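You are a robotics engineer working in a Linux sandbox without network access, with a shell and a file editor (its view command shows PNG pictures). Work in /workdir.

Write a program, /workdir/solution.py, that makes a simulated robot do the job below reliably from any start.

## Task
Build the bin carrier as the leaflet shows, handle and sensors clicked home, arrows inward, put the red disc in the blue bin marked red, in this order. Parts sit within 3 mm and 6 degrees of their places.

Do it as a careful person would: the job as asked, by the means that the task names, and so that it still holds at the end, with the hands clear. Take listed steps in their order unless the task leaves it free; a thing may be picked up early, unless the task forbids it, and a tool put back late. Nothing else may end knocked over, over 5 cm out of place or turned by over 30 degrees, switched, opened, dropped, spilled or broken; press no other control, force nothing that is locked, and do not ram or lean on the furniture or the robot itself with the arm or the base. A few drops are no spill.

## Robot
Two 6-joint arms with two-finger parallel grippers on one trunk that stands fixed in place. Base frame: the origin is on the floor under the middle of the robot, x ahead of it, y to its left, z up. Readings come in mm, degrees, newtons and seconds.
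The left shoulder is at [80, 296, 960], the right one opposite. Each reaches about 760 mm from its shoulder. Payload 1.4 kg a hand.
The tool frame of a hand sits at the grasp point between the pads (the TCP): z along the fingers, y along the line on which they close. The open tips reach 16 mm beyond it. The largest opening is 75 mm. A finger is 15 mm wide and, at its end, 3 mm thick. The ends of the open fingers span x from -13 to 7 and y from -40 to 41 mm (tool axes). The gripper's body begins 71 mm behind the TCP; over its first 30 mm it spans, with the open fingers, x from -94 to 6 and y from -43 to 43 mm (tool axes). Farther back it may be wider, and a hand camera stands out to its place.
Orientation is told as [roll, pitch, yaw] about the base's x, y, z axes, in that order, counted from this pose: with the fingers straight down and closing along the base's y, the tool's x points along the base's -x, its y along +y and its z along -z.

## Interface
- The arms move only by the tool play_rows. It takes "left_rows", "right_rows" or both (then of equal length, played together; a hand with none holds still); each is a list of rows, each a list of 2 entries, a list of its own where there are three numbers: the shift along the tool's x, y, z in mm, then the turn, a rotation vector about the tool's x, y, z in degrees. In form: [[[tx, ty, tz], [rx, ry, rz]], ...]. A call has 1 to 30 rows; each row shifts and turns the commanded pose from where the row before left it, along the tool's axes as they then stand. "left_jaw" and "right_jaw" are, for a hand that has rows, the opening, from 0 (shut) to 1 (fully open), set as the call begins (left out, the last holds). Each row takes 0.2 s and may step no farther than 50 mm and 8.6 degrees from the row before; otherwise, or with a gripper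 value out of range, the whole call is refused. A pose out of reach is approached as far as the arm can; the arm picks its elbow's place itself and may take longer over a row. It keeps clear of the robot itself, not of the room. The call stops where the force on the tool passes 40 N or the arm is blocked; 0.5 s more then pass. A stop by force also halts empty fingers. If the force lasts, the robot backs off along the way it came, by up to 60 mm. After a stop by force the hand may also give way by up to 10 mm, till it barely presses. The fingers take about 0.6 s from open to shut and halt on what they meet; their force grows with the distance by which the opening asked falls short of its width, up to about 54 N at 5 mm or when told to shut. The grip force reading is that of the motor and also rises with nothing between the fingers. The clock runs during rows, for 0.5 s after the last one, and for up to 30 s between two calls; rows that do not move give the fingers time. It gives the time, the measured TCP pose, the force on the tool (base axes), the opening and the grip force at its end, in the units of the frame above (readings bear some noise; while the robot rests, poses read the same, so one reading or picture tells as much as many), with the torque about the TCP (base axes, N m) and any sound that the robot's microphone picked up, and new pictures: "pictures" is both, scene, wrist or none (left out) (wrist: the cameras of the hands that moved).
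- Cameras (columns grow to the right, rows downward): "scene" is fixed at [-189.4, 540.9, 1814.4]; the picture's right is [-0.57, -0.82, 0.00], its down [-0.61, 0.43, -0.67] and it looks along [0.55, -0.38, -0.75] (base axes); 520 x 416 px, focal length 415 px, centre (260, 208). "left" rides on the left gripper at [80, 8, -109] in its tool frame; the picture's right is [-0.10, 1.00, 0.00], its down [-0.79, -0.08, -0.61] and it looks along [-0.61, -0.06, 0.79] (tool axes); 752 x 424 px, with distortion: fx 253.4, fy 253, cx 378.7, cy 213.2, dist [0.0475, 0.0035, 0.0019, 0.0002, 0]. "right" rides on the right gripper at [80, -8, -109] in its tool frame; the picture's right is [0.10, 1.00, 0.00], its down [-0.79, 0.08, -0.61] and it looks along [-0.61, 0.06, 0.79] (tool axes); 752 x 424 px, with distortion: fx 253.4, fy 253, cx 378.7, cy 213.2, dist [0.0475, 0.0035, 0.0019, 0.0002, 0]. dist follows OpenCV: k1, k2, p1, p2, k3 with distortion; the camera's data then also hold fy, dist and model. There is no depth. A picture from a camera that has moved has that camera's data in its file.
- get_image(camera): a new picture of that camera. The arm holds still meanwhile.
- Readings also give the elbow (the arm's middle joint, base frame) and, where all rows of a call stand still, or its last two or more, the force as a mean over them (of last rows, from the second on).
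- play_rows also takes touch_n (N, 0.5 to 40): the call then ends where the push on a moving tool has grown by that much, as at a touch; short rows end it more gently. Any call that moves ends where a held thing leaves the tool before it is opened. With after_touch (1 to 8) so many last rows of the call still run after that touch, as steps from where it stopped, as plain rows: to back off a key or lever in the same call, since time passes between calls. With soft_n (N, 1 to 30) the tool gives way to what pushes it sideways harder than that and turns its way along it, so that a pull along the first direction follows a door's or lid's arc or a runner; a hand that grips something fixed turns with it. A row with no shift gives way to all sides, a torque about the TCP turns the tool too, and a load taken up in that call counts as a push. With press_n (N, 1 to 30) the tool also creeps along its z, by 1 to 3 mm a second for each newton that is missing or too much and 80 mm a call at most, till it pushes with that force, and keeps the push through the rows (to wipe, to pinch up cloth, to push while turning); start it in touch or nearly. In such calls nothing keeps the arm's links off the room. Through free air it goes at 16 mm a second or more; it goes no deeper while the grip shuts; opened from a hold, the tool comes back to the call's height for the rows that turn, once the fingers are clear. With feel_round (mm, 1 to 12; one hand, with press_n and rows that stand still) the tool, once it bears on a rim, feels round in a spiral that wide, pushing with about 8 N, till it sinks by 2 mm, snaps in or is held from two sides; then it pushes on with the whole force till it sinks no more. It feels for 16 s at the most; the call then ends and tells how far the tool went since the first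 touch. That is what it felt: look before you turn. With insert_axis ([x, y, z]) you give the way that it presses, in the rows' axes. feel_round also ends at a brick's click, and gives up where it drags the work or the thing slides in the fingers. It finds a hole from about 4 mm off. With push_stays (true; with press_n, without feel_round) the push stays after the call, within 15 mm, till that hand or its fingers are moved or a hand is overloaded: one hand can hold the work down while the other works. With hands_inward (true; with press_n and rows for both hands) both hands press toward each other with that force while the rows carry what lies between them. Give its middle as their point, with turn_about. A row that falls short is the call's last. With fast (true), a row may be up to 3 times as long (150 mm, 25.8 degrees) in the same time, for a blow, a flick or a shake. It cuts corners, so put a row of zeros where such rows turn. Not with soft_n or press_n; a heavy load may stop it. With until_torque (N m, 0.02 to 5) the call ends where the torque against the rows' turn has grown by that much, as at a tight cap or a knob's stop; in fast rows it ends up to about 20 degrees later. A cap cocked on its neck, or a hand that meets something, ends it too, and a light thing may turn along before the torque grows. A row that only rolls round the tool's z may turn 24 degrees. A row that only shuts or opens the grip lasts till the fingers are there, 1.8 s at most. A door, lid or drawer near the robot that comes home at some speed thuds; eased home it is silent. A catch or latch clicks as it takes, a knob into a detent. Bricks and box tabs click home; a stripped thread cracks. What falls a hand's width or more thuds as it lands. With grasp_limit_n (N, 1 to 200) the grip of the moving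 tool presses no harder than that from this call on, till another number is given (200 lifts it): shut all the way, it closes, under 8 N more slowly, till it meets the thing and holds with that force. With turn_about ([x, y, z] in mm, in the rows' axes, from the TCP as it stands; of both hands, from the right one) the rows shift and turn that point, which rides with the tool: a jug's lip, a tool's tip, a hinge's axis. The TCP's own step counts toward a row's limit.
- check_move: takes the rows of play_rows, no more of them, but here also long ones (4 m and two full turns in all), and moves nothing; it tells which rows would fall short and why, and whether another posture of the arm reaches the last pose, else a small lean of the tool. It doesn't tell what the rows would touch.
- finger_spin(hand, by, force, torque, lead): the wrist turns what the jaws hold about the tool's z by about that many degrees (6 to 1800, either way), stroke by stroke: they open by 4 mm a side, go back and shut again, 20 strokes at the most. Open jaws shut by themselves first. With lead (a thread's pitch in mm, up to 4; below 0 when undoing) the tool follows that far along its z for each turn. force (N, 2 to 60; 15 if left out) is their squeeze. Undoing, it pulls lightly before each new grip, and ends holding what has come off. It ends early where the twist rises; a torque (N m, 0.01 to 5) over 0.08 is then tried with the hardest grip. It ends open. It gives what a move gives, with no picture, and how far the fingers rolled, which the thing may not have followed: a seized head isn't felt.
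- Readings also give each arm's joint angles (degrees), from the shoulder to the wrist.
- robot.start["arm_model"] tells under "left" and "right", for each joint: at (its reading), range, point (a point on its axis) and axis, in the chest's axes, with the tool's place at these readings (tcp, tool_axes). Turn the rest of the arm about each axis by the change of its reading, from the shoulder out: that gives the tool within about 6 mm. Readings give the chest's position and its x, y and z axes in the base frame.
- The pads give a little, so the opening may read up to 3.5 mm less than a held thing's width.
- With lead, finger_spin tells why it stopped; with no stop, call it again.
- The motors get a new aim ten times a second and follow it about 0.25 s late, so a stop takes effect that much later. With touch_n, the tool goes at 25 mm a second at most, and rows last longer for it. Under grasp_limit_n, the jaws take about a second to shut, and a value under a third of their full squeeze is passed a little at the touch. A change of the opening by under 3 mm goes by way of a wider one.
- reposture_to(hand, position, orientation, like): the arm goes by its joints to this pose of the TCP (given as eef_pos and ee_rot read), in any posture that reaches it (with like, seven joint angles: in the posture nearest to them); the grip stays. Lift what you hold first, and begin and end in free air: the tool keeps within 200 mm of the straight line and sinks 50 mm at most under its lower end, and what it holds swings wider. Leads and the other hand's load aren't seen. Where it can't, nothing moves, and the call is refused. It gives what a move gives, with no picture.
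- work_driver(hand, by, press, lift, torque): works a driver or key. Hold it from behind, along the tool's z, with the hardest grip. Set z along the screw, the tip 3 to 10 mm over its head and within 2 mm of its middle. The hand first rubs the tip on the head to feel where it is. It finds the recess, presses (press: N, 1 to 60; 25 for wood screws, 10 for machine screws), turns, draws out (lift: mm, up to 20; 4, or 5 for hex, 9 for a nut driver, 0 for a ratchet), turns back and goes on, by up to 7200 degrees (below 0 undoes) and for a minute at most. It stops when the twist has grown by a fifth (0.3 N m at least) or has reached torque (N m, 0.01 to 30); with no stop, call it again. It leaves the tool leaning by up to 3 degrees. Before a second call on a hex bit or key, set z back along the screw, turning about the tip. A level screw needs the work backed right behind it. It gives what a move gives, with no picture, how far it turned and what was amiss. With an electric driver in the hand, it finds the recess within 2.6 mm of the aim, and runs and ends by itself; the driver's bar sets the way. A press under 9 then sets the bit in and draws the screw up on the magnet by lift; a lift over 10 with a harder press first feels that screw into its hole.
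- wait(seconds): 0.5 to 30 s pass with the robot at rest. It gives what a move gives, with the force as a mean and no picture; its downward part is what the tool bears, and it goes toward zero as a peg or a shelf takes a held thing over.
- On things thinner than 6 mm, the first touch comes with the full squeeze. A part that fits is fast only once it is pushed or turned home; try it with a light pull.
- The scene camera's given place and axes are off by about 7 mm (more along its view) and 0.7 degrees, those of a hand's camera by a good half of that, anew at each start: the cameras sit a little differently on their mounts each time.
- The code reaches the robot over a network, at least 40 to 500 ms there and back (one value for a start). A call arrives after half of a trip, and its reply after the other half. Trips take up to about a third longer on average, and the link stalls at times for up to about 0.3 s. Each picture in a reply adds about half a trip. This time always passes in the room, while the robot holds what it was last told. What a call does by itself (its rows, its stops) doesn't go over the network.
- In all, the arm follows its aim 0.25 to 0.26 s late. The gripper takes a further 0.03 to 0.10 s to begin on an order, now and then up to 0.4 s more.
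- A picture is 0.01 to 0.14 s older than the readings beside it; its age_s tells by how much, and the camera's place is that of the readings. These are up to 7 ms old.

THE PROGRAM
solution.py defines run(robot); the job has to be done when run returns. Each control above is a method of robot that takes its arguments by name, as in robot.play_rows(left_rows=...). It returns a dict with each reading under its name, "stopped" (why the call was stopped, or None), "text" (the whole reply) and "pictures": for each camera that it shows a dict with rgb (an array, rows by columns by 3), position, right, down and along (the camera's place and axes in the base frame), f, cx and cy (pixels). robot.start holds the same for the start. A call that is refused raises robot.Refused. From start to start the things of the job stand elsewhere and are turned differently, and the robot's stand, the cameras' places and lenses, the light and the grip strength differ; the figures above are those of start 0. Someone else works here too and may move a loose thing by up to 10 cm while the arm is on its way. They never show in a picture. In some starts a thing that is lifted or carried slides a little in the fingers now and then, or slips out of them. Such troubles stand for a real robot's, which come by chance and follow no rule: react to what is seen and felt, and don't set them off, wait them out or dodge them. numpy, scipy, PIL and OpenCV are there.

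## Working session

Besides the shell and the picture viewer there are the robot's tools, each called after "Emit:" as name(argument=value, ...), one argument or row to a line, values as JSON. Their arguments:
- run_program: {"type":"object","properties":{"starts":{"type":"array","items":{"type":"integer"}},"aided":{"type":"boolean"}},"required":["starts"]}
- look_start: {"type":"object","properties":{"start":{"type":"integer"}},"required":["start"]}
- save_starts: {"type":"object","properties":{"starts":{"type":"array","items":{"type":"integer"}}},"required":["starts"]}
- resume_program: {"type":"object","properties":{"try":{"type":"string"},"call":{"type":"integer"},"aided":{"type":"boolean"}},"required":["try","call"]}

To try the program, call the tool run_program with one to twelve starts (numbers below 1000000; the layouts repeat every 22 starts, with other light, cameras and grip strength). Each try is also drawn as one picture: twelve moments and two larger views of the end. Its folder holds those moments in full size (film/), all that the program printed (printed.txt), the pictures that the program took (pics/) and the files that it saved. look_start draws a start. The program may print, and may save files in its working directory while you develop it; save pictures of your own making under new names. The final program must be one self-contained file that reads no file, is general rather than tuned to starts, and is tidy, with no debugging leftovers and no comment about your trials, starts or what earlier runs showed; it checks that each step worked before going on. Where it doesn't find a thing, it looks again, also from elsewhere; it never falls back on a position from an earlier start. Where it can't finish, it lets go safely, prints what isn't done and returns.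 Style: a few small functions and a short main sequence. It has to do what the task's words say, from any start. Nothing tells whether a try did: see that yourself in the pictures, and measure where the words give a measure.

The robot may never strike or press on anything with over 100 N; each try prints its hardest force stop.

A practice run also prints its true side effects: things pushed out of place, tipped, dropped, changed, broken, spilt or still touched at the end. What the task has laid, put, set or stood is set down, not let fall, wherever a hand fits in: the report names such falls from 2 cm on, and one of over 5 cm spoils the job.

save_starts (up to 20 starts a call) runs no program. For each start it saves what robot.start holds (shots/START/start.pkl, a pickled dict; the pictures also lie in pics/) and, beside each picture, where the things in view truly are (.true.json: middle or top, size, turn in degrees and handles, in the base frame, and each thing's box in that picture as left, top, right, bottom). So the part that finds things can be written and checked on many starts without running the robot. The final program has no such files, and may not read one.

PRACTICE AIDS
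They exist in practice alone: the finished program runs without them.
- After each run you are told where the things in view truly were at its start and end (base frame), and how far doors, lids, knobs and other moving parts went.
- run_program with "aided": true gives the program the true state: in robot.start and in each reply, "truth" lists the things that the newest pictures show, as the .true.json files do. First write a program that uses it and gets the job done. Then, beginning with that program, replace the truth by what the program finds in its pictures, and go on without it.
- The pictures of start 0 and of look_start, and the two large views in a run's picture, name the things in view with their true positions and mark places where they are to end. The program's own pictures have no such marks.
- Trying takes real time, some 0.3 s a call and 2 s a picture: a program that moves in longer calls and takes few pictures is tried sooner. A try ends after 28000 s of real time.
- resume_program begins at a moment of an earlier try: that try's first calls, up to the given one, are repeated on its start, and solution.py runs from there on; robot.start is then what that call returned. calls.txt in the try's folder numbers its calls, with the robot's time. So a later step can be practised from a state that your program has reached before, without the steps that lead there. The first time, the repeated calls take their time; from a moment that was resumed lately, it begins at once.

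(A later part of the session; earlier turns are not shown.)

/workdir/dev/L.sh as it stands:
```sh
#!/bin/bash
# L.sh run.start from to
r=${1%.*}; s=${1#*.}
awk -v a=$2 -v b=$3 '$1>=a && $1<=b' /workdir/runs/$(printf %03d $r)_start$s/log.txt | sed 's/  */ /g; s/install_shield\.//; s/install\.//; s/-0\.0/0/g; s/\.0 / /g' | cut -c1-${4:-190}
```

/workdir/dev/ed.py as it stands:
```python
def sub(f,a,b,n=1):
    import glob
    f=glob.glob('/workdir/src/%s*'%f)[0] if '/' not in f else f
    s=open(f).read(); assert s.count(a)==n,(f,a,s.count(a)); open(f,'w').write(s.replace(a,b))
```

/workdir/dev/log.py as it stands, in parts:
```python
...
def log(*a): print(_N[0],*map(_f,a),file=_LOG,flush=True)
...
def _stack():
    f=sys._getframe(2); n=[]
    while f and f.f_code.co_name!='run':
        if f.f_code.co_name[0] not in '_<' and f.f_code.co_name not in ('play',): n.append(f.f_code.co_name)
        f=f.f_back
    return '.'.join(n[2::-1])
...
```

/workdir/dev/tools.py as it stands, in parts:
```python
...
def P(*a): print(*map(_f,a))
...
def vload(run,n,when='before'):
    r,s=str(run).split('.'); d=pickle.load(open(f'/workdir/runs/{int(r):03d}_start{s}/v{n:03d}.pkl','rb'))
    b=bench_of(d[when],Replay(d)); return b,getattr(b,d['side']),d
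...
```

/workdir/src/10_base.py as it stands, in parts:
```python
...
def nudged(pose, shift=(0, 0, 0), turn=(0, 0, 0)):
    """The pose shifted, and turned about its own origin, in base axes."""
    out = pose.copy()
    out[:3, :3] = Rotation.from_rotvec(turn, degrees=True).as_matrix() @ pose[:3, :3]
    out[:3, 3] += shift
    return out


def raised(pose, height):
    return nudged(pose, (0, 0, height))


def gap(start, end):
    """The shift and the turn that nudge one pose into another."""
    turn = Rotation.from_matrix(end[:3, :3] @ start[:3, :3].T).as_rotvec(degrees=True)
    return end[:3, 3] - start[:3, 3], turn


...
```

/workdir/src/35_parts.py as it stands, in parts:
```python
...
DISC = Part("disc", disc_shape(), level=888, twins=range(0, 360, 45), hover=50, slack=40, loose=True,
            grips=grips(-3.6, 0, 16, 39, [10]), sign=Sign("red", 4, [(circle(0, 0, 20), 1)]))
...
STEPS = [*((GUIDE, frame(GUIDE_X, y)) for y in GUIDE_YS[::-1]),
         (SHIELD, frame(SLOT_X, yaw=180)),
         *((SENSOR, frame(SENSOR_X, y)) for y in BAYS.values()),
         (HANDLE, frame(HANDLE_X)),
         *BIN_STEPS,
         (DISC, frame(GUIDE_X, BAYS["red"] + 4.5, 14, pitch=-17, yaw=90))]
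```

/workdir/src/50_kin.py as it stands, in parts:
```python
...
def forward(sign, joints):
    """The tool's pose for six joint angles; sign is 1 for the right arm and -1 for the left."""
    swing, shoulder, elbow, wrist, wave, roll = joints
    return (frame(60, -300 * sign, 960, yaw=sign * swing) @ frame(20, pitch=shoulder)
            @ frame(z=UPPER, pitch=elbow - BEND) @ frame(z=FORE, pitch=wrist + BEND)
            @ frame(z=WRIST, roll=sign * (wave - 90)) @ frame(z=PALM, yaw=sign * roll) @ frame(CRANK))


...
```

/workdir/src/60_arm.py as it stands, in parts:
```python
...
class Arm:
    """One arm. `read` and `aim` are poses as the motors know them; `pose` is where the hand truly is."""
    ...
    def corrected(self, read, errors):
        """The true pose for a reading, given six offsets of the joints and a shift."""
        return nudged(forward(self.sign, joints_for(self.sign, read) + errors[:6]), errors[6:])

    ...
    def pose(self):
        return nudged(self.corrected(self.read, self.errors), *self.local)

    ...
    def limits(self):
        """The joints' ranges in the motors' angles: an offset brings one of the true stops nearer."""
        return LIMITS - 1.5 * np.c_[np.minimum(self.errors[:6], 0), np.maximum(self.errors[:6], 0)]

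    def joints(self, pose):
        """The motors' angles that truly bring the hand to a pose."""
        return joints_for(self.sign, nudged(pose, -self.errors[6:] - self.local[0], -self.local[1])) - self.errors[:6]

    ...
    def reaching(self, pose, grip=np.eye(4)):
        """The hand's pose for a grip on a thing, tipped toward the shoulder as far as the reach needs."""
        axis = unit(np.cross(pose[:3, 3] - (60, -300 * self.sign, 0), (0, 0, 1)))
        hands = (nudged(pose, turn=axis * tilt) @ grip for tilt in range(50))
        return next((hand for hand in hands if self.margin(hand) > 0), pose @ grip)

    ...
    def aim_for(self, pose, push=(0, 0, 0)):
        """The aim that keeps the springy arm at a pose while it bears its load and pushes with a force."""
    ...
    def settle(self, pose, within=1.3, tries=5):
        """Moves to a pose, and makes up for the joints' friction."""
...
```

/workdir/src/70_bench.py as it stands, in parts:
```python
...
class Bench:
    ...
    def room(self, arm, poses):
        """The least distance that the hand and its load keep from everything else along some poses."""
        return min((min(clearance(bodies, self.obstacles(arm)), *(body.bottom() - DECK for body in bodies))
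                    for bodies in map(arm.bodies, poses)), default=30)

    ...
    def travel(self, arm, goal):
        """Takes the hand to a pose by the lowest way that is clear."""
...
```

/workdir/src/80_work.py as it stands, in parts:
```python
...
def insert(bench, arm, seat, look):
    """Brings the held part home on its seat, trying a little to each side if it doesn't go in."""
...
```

View /workdir/runs/022_start40/film.png

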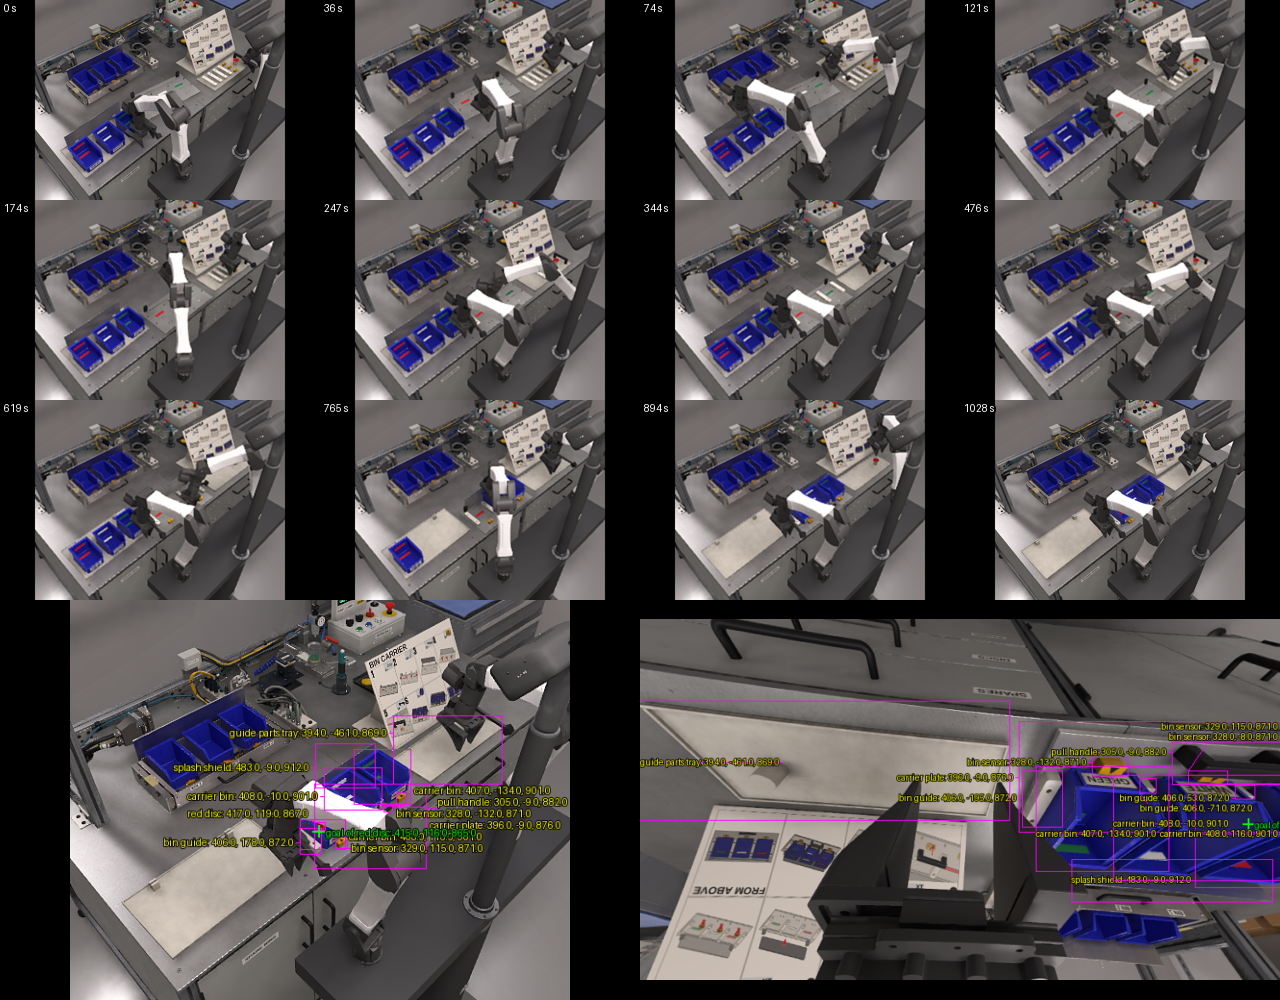

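```bash
cd /workdir && for d in runs/02[12]_* runs/01[6-9]_*; do f=$d/log.txt; grep -q 'PLAN.*disc' $f || continue; echo "== $d $(grep '## CAL' $f | tail -1 | cut -d'[' -f2 | cut -d' ' -f4-12)"; awk '/PLAN.*disc/{p=1; print substr($0,1,60)} p&&/lay.travel/{print} /HOME.*disc/{p=0}' $f | cut -c1-170; done
```

```text
== runs/021_start19 0.1 0.0 0.0 1.4 2.1 -2.5 -5.8 1.9 0.1
465 ## PLAN t=753 cpu=89 3.0 right disc [<-3.6 0.0 16.0 0.0 
478     carry.lay.travel r <394.8 91.8 903.0 5.5 -23.3 88.7> w 38.8 F [-3.0 -1.7 -0.6] off [-13.0 -11.3 13.0 -4.4 4.2 -0.0]
== runs/021_start23 0.0 0.1 0.0 2.7 1.1 0.3 0.4 0.2 0.9
450 ## PLAN t=729 cpu=84 3.0 right disc [<-3.6 0.0 16.0 0.0 
463     carry.lay.travel r <405.6 102.5 941.1 0.4 -28.0 88.4> w 38.8 F [7.2 5.6 1.0] off [-1.1 0.2 51.9 0.1 -0.0 0.1]
== runs/021_start30 -0.0 0.1 0.1 2.7 1.3 -0.3 -0.8 -0.8 -0.3
485 ## PLAN t=856 cpu=92 3.0 right disc [<-3.6 0.0 16.0 0.0 
498     carry.lay.travel r <393.6 97.7 905.2 6.8 -22.2 86.9> w 38.9 F [-4.0 -3.6 -0.1] off [-13.7 -15.3 16.6 -4.5 5.2 -0.1]
== runs/021_start35 -0.1 0.1 0.0 0.8 -1.4 -1.8 1.8 -1.6 1.3
482 ## PLAN t=926 cpu=88 3.0 right disc [<-3.6 0.0 16.0 0.0 
497     carry.lay.travel r <392.2 86.7 898.9 7.6 -20.7 86.0> w 38.9 F [2.9 3.6 -1.2] off [-16.9 -21.3 6.1 -6.6 6.2 -0.4]
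== runs/021_start48 0.1 -0.1 -0.1 -2.5 1.3 -0.1 -4.9 0.6 2.3
463 ## PLAN t=769 cpu=82 3.0 right disc [<-3.6 0.0 16.0 0.0 
475     carry.lay.travel r <406.8 103.2 944.9 0.8 -29.2 88.7> w 38.9 F [-0.6 -0.2 0.8] off [0.8 -1.2 58.2 0.4 -0.2 0.1]
== runs/021_start7 0.4 0.1 -0.0 2.0 4.1 -2.6 -0.7 4.5 2.0
584 ## PLAN t=942 cpu=99 3.0 right disc [<-3.6 0.0 16.0 0.0 
598     carry.lay.travel r <405.3 93.9 918.2 3.7 -25.7 85.3> w 39.0 F [10.3 8.9 1.4] off [-5.8 -6.1 32.2 -2.7 2.6 -0.2]
== runs/022_start27 -0.1 -0.1 -0.1 -2.3 -0.9 0.1 -2.5 -2.7 1.3
421 ## PLAN t=694 cpu=55 3.0 right disc [<-3.6 0.0 16.0 0.0 
433     carry.lay.travel r <380.0 74.8 900.2 9.8 -21.1 86.1> w 38.9 F [-1.3 -0.5 0.8] off [-27.5 -27.4 10.8 -6.5 6.7 0.1]
== runs/022_start40 0.0 -0.3 -0.1 -3.0 -0.9 -1.2 -10.5 -2.7 -0.2
531 ## PLAN t=885 cpu=73 0.6 right disc [<-3.6 0.0 16.0 0.0 
544     carry.lay.travel r <381.5 86.3 905.5 6.8 -22.7 86.9> w 38.8 F [4.1 3.9 -0.6] off [-26.7 -24.3 13.4 -5.1 5.5 0.1]
== runs/022_start51 0.3 0.1 0.0 2.0 4.0 -2.7 -0.7 4.9 1.2
452 ## PLAN t=799 cpu=62 3.0 right disc [<-3.6 0.0 16.0 0.0 
465     carry.lay.travel r <406.7 101.7 934.5 0.3 -27.5 86.8> w 38.8 F [8.2 7.0 3.0] off [-3.2 0.8 45.1 -0.3 0.4 0.1]
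== runs/022_start55 -0.0 0.2 0.0 2.4 1.5 -0.2 2.0 1.4 -0.2
456 ## PLAN t=766 cpu=59 3.0 right disc [<-3.6 0.0 16.0 0.0 
469     carry.lay.travel r <408.7 105.4 938.2 -0.2 -28.5 88.7> w 38.8 F [3.3 2.8 1.9] off [3.8 -0.6 49.7 -0.1 -0.2 -0.1]
== runs/022_start63 0.2 0.1 0.1 1.5 2.1 -2.3 -5.6 1.6 -0.0
428 ## PLAN t=713 cpu=59 3.0 right disc [<-3.6 0.0 16.0 0.0 
442     carry.lay.travel r <403.6 101.7 935.9 0.9 -27.5 89.4> w 38.9 F [-1.6 -1.4 -1.2] off [-1.6 -0.7 48.1 -0.2 -0.1 0.3]
== runs/022_start7 0.4 0.1 -0.0 2.0 4.1 -2.6 -0.8 4.5 2.1
490 ## PLAN t=768 cpu=68 3.0 right disc [<-3.6 0.0 16.0 0.0 
504     carry.lay.travel r <410.4 100.8 947.6 1.3 -28.6 86.4> w 39.0 F [4.8 4.5 3.4] off [-1.2 1.1 59.1 0.6 -0.7 -0.2]
== runs/016_start13 -0.1 0.1 0.0 1.2 -1.4 -1.5 2.2 -1.0 0.4
427 ## PLAN t=702 cpu=54 3.0 right disc [<-3.6 0.0 16.0 0.0 
440     carry.lay.travel r <390.6 85.6 899.8 7.9 -20.9 86.4> w 38.8 F [5.6 5.4 0.8] off [-19.7 -22.7 12.5 -6.1 6.0 -0.1]
== runs/016_start2 -0.2 0.0 -0.0 0.2 -0.4 2.3 0.7 -2.5 1.1
429 ## PLAN t=773 cpu=51 3.0 right disc [<-3.6 0.0 16.0 0.0 
445     carry.lay.travel r <410.7 105.4 931.6 2.3 -27.0 89.5> w 38.8 F [2.7 2.7 -0.5] off [0.5 -1.8 45.6 -0.1 0.8 0.4]
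== runs/016_start3 0.1 -0.0 -0.1 -2.5 0.9 2.0 -0.3 4.1 0.6
424 ## PLAN t=630 cpu=54 3.0 right disc [<-3.6 0.0 16.0 0.0 
436     carry.lay.travel r <387.6 96.5 901.7 7.7 -20.6 88.5> w 38.7 F [4.8 4.7 0.4] off [-19.4 -18.4 14.0 -6.3 5.4 0.2]
== runs/016_start4 0.1 -0.1 -0.1 -2.8 1.6 -0.1 -6.0 0.7 1.7
461 ## PLAN t=754 cpu=56 3.0 right disc [<-3.6 0.0 16.0 0.0 
473     carry.lay.travel r <388.5 85.7 905.5 6.9 -22.1 88.8> w 38.8 F [5.1 5.2 1.3] off [-20.7 -17.9 17.4 -5.3 5.0 0.5]
== runs/016_start5 -0.1 -0.1 -0.1 -2.1 -0.9 -0.0 -2.5 -2.3 0.3
488 ## PLAN t=766 cpu=56 2.7 right disc [<-3.6 0.0 16.0 0.0 
500     carry.lay.travel r <397.6 99.4 927.3 3.7 -25.7 88.7> w 38.8 F [-5.8 -5.0 -2.0] off [-7.4 -3.1 38.2 -1.6 1.6 -0.5]
== runs/018_start10 -0.3 0.1 0.0 1.3 -0.7 3.8 5.1 -1.7 0.6
448 ## PLAN t=789 cpu=69 3.0 right disc [<-3.6 0.0 16.0 0.0 
462     carry.lay.travel r <403.8 112.9 939.6 0.2 -27.2 89.2> w 38.8 F [-7.6 -7.6 -3.1] off [-3.8 0.9 52.7 0.3 -0.3 0.0]
== runs/018_start11 0.0 0.1 0.1 2.1 1.6 -0.3 1.6 1.7 -0.9
454 ## PLAN t=805 cpu=73 3.0 right disc [<-3.6 0.0 16.0 0.0 
467     carry.lay.travel r <408.3 102.5 939.2 1.3 -27.4 90.3> w 38.7 F [6.4 6.3 2.1] off [-0.8 1.4 50.8 -0.1 0.4 0.0]
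== runs/018_start15 -0.0 -0.0 -0.1 -1.5 0.3 -0.4 -1.6 0.3 1.0
437 ## PLAN t=743 cpu=68 3.0 right disc [<-3.6 0.0 16.0 0.0 
451     carry.lay.travel r <404.2 96.4 933.7 0.7 -26.9 90.1> w 38.8 F [7.8 7.8 2.5] off [-1.5 -0.1 45.1 -0.0 0.3 0.0]
== runs/018_start16 -0.2 0.1 0.1 1.8 -0.6 -0.1 3.2 -1.8 -0.9
411 ## PLAN t=828 cpu=64 3.0 right disc [<-3.6 0.0 16.0 0.0 
424     carry.lay.travel r <409.1 107.2 942.6 1.8 -27.9 90.8> w 38.9 F [-5.2 -5.0 -1.8] off [2.7 -0.9 54.7 0.8 -0.2 -0.4]
== runs/018_start17 -0.0 0.1 0.0 1.3 0.4 -2.0 -3.4 -0.7 0.2
406 ## PLAN t=730 cpu=68 1.4 right disc [<-3.6 0.0 16.0 0.0 
420     carry.lay.travel r <386.7 93.0 898.5 8.2 -20.6 87.3> w 38.8 F [4.2 5.2 0.5] off [-21.1 -20.1 10.9 -6.2 6.2 0.1]
== runs/018_start18 -0.0 -0.3 -0.1 -3.1 -0.6 -1.0 -10.2 -2.0 0.4
561 ## PLAN t=1046 cpu=82 1.7 right disc [<-3.6 0.0 16.0 0.0
575     carry.lay.travel r <383.5 88.5 905.0 7.5 -21.2 87.0> w 38.6 F [5.0 4.9 1.5] off [-25.4 -23.1 15.6 -6.6 5.8 -0.1]grep: runs/017_start0/log.txt: No such file or directory
```

```bash
cd /workdir && ls runs/022_start27 | grep -v '^v[0-9]' ; sed -n 430,440p runs/022_start27/calls.txt | cut -c1-200; dev/L.sh 22.27 431 446 190; cat dev/tools.py | head -50; ls dev
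```

```text
calls.txt
film
film.png
log.txt
pics
printed.txt
solution.py
430 709.5 s play_rows
431 710.8 s play_rows
432 711.7 s play_rows
433 718.8 s play_rows
434 719.7 s play_rows
435 722.1 s play_rows
436 723.0 s play_rows
437 723.9 s play_rows
438 724.9 s play_rows
439 725.8 s play_rows
440 726.9 s play_rows
431 carry.pick.move r <397.8 -576.7 930.6 1.4 -10.7 -28.8> w 38.9 F [0.9 -0.9 -0.3] off [-3.8 -687.6 39.6 -10.4 17.4 -116.9]
432 look r local [-7.9 2.8 -0.8 1.3 -2.3 0.0] di:0.84/61 po:0.49/35 off [-3.7 -687.3 39.7 -11.7 17.1 -117.0] grip <-4.2 -0.4 14.7 2.6 -11 -0.5>
433 carry.lay.travel r <380 74.8 900.2 9.8 -21.1 86.1> w 38.9 F [-1.3 -0.5 0.8] off [-27.5 -27.4 10.8 -6.5 6.7 0.1]
434 look r local [-1.8 -0.8 -3.8 -0.8 0.8 0.4] pl:0.79/33 W:0.45/39 sh:0.00/16 off [-20.1 -28.3 7.2 -7.9 9 0.4] grip <-4.2 -0.4 14.7 2.6 -11 -0.5>
435 lay.settle.move r <403.1 98.7 903.5 4 -27.5 88.6> w 38.9 F [0.7 0.8 -0.6] off [-3.1 -2 14.7 -0.4 1.1 0.2]
436 lay.settle.move r <407.1 101.7 920.5 2.3 -28.3 89.1> w 38.9 F [-6.1 -6.5 -2.4] off [1.3 1.1 31.9 0.4 -0.5 0]
437 lay.settle.move r <407.3 101.7 917 2.4 -28.3 89.0> w 38.9 F [-1.4 -1.3 -0.4] off [1.5 1.1 28.4 0.4 -0.4 -0.1]
438 lay.settle.move r <405.7 101.9 888.3 2.8 -28 88.9> w 38.9 F [-5.2 -5.1 -1.1] off [-0.3 1.2 -0.4 0.1 0 0.0]
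439 carry.release.move r <405.7 101.9 888.5 2.7 -28 88.9> w 38.9 F [0 -1.1 0.6]
440 carry.release.jaw r <405.8 101.9 888.2 2.7 -28 88.9> w 50.9 F [0.3 0.4 0.4]
441 carry.release.move r <407.1 75.9 930.7 2.9 -27.4 88.7> w 50.9 F [0.1 0.3 -0.6]
442 is_home.travel r <343.5 108.3 977 7.5 -14.9 -1.5> w 50.9 F [2.7 3.3 2.2]
443 look r local [-0.8 0.3 -3.5 -0.8 0.1 -0.6] pl:0.88/368 di:0.44/35 R:0.76/198 G:0.61/60 W:0.73/168 sh:0.94/66
444 survey.park.travel r <271.4 -330.7 999.3 -0.2 -9.9 0.1> w 50.9 F [0.2 0.4 0.2]
445 find_again.survey.travel l <405.2 110.5 990.4 0.1 -11.6 0.2> w 21.1 F [-0.4 0.8 -0.1]
446 look l local [-4.3 0 0 0.2 -1.4 -0.4] pl:0.64/89 R:0.80/182 G:0.74/73 W:0.67/146 sh:0.84/79
446 ## REFOUND disc <404.2 107.8 871.3 -5.1 5.5 -43.1> 0.99/68
446 ## HOME True disc [-1.4 -1.2 -4.6] <9.2 127.3 9.4 -5.1 5.5 -42.5> 0.99/68
import glob,pickle,os,sys,json
for _f in sorted(glob.glob('/workdir/src/*.py')): exec(compile(open(_f).read(),_f,'exec'))
np.set_printoptions(precision=1, suppress=True, linewidth=250)
_s=open('/workdir/dev/log.py').read()
exec(_s[_s.index('def _f('):_s.index('def log(')]); exec(_s[_s.index('def _draw('):_s.index('def _stack(')]); exec(_s[_s.index('def _pack('):_s.index('_look=Bench.look')])
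def P(*a): print(*map(_f,a))
class Replay:
    def __init__(s,d): s.d=d
Arm.play=lambda a,*_,**k:{'pictures':{a.side:a.robot.d['pic']}}
def vload(run,n,when='before'):
    r,s=str(run).split('.'); d=pickle.load(open(f'/workdir/runs/{int(r):03d}_start{s}/v{n:03d}.pkl','rb'))
    b=bench_of(d[when],Replay(d)); return b,getattr(b,d['side']),d
def show(*ims,cols=2):
    ims=list(ims)
    while len(ims)%cols and len(ims)>1: ims.append(ims[0]*0)
    cv2.imwrite('/workdir/pics/a.png',np.vstack([np.hstack(ims[i:i+cols]) for i in range(0,len(ims),cols)]))
L.sh
S.sh
ba0.py
binP.pkl
binV.pkl
cal.pkl
cal2.pkl
crop.py
drop.py
e.py
e1.py
e2.py
e3.py
e4.py
e5.py
e6.py
e7.py
e8.py
e9.py
ed.py
fake.py
kin.py
lib0.py
log.py
mk.sh
mont.py
moves.py
slides.py
src_v1
src_v2
src_v3
src_v4
src_v5
state.py
state.sh
t0.py
t1.py
t10.py
t11.py
t12.py
t13.py
t14.py
t15.py
t16.py
t17.py
t18.py
t19.py
t2.py
t3.py
t4.py
t5.py
t6.py
t7.py
t8.py
t9.py
tools.py
tr.py
v.py
x.py
y.py
```

```bash
cd /workdir && python3 - <<'E'
import sys; sys.path.insert(0,'dev')
from ed import sub
sub('60','''    def margin(self, pose):''','''    def clipped(self, joints):
        """Angles brought within their limits; the shoulder and the wrist make up for the elbow."""
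        bend = np.clip(self.limits[2, 0] - joints[2], 0, 8)
        return np.clip(joints - (0, bend / 2, 0, bend / 2, 0, 0), *self.limits.T)

    def margin(self, pose):''')
sub('60','joints, wrench = np.clip(self.joints(pose), *self.limits.T), np.r_[push, 0.0, 0, 0]','joints, wrench = self.clipped(self.joints(pose)), np.r_[push, 0.0, 0, 0]')
sub('70','start, end = (np.clip(arm.joints(leg[-1]), *arm.limits.T) for leg in legs)','start, end = (arm.clipped(arm.joints(leg[-1])) for leg in legs)')
sub('80','bench.travel(arm, raised(place, arm.held.hover) @ arm.grip)','bench.travel(arm, arm.reaching(raised(place, arm.held.hover), arm.grip))')
E
cat > /tmp/a.py <<'E'
exec(open('/workdir/dev/tools.py').read())
for run,n in [('22.27',432),('22.40',543)]:
    b,arm,d=vload(run,n,'after')
    place=b.plate.pose@dict(STEPS)[DISC]
    for h in (0,25,50):
        g=raised(place,h)@arm.grip; r=arm.reaching(raised(place,h),arm.grip)
        P(h,g,arm.margin(g),arm.joints(g),r, nudged(arm.corrected(arm.aim_for(g),arm.errors),*arm.local), b.room(arm,[r]))
E
python3 /tmp/a.py
```

```text
0 <406.0 100.7 888.7 2.8 -27.9 88.9> 12.9 [44.8 60.6 34.8 70.6 69.1 -41.2] <406.0 100.7 888.7 2.8 -27.9 88.9> <406.0 100.7 888.7 2.8 -27.9 88.9> 2.6
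25 <406.0 100.7 913.7 2.8 -27.9 88.9> -8.1 [44.8 68.3 13.8 84.0 69.1 -41.2] <405.8 100.5 913.6 2.1 -28.7 89.2> <404.5 99.2 913.6 2.9 -27.9 88.8> 12.6
50 <406.0 100.7 938.7 2.8 -27.9 88.9> -12.5 [44.8 65.7 9.4 90.9 69.1 -41.2] <405.5 100.2 938.3 0.6 -30.3 89.9> <385.1 80.0 932.5 6.2 -24.7 87.3> 19.3
0 <406.6 109.2 891.4 0.9 -28.0 89.3> 8.1 [44.8 63.2 30.0 71.1 70.3 -39.6] <406.6 109.2 891.4 0.9 -28.0 89.3> <406.6 109.2 891.4 0.9 -28.0 89.3> 2.4
25 <406.6 109.2 916.4 0.9 -28.0 89.3> -9.7 [44.8 68.5 12.2 83.5 70.3 -39.6] <406.3 108.8 916.1 -0.5 -29.5 90.0> <398.4 101.0 913.9 2.2 -26.8 88.7> 10.5
50 <406.6 109.2 941.4 0.9 -28.0 89.3> -14.1 [44.8 66.0 7.8 90.5 70.3 -39.6] <406.0 108.4 940.9 -2.0 -31.1 90.8> <379.0 81.7 932.3 5.6 -23.6 87.2> 17.1
```

```bash
cd /workdir && python3 - <<'E'
import sys; sys.path.insert(0,'dev')
from ed import sub
sub('80','arm.settle(raised(place, height) @ arm.grip, within)','arm.settle(arm.reaching(raised(place, height), arm.grip), within)')
E
cat >> dev/log.py <<'E'
_aim_for=Arm.aim_for
def _spyaim(self,pose,*a):
    if self.margin(pose)<-1:
        got=nudged(self.corrected(forward(self.sign,self.clipped(self.joints(pose))),self.errors),*self.local)
        log('## CLIP',_stack(),self.side[0],self.held or '',self.margin(pose),self.joints(pose),np.concatenate(gap(pose,got)))
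    return _aim_for(self,pose,*a)
Arm.aim_for=_spyaim
E
grep -n 'def hand\|hand' dev/fake.py | head; cat dev/fake.py | head -60
```

```text
10:TRUE={'guide':tp('bin guide',856),'sensor':tp('bin sensor',856),'handle':tp('pull handle',856),'disc':tp('red disc',888),'shield':tp('splash shield',856)}
# offline dry run: ideal arms, perfect vision
import glob,os,sys,json
os.makedirs('/tmp/fake',exist_ok=True); os.chdir('/tmp/fake')
for f in sorted(glob.glob('/workdir/src/*.py')): exec(compile(open(f).read(),f,'exec'))
S=int(sys.argv[1]); T={}
for f in glob.glob(f'/workdir/shots/{S}/pics/*.true.json'):
    for t in json.load(open(f))['things']:
        if 'centre' in t: T[(t['name'],tuple(t['centre']))]=t
def tp(n,z,dy=90): return sorted([frame(*t['centre'][:2],z,yaw=t['yaw']+dy) for k,t in T.items() if k[0]==n],key=lambda p:p[1,3])
TRUE={'guide':tp('bin guide',856),'sensor':tp('bin sensor',856),'handle':tp('pull handle',856),'disc':tp('red disc',888),'shield':tp('splash shield',856)}
TRUE.update({c+' bin':[p] for c,p in zip(('green','white','red'),tp('carrier bin',856))})
def sag(a,p): return forward(a.sign,2*joints_for(a.sign,p)-joints_for(a.sign,a.aim_for(p)))
class Robot:
    class Refused(Exception): pass
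    def __init__(s):
        s.p={'left':tool(299,244,884),'right':tool(259,-592,884)}; s.w={'left':75,'right':75}; s.t=0; s.start=s.reply(); s.want=5.5; s.pic=None
    def reply(s,text=''):
        r=dict(stopped=None,text=text,pictures={'left':None,'right':None},time_s=s.t)
        for k,p in s.p.items():
            if _B[0]:
                a=getattr(_B[0],k)
                if a.held:
                    p=sag(a,p)
                    low=a.held.at(p@inv(a.grip)).bottom()
                    if low<845: p=a.read; r['text']='heard: snap'
            r[k+'_eef_pos']=p[:3,3]; r[k+'_ee_rot']=Rotation.from_matrix(p[:3,:3]@np.diag([-1,1,-1])).as_euler('xyz',degrees=True); r[k+'_gripper_width']=s.w[k]; r[k+'_ft_force']=[0,0,0]
        return r
    def play_rows(s,**k):
        for side in s.p:
            if side+'_jaw' in k: s.w[side]=k[side+'_jaw']*75 or s.want
            worst=30
            for t,r in k.get(side+'_rows',[]):
                assert norm(t)<=50 and norm(r)<=8.6
                s.p[side]=s.p[side]@nudged(np.eye(4),t,r); s.t+=.2
                b=_B[0]; a=getattr(b,side)
                if 'travel' in _stack():
                    p=sag(a,s.p[side])
                    worst=min(worst,clearance(a.bodies(p),b.obstacles(a)))
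            if worst<6: log('## CLOSE',worst)
        s.t+=.6
        return s.reply()
    def get_image(s,camera): return s.reply()
Arm.find_mount=lambda s,p:np.eye(4)
def _lk(s,arm,*a,**k):
    for p in s.parts: p.seen,p.support=99,1
Bench.look=_lk
def calibrate(s): s.plate=PLATE.at(tp('carrier plate',DECK)[0]); s.parts.append(s.plate)
spot=lambda s,v,kind,*a:[kind.at(p) for p in TRUE[kind.name]]
def fit(v,bs,*a,**k):
    for b in bs: b.seen,b.support=99,1
def find_shield(b): b.parts.append(SHIELD.at(TRUE['shield'][0]))
_sl=slide_plate
def slide_plate(b,g,goal):
    b.plate.pose=goal@frame(float(sys.argv[2]) if len(sys.argv)>2 else 10)
    for a in g: a.move(b.plate.pose@g[a])
exec(open('/workdir/dev/log.py').read())
Bench.look=_lk
_p=pinch
def pinch(b,a,p,g,*r): R.want=g.width; return _p(b,a,p,g,*r)
R=Robot(); run(R); _print('time',R.t,'calls',_N[0],'cpu',time.process_time())
```

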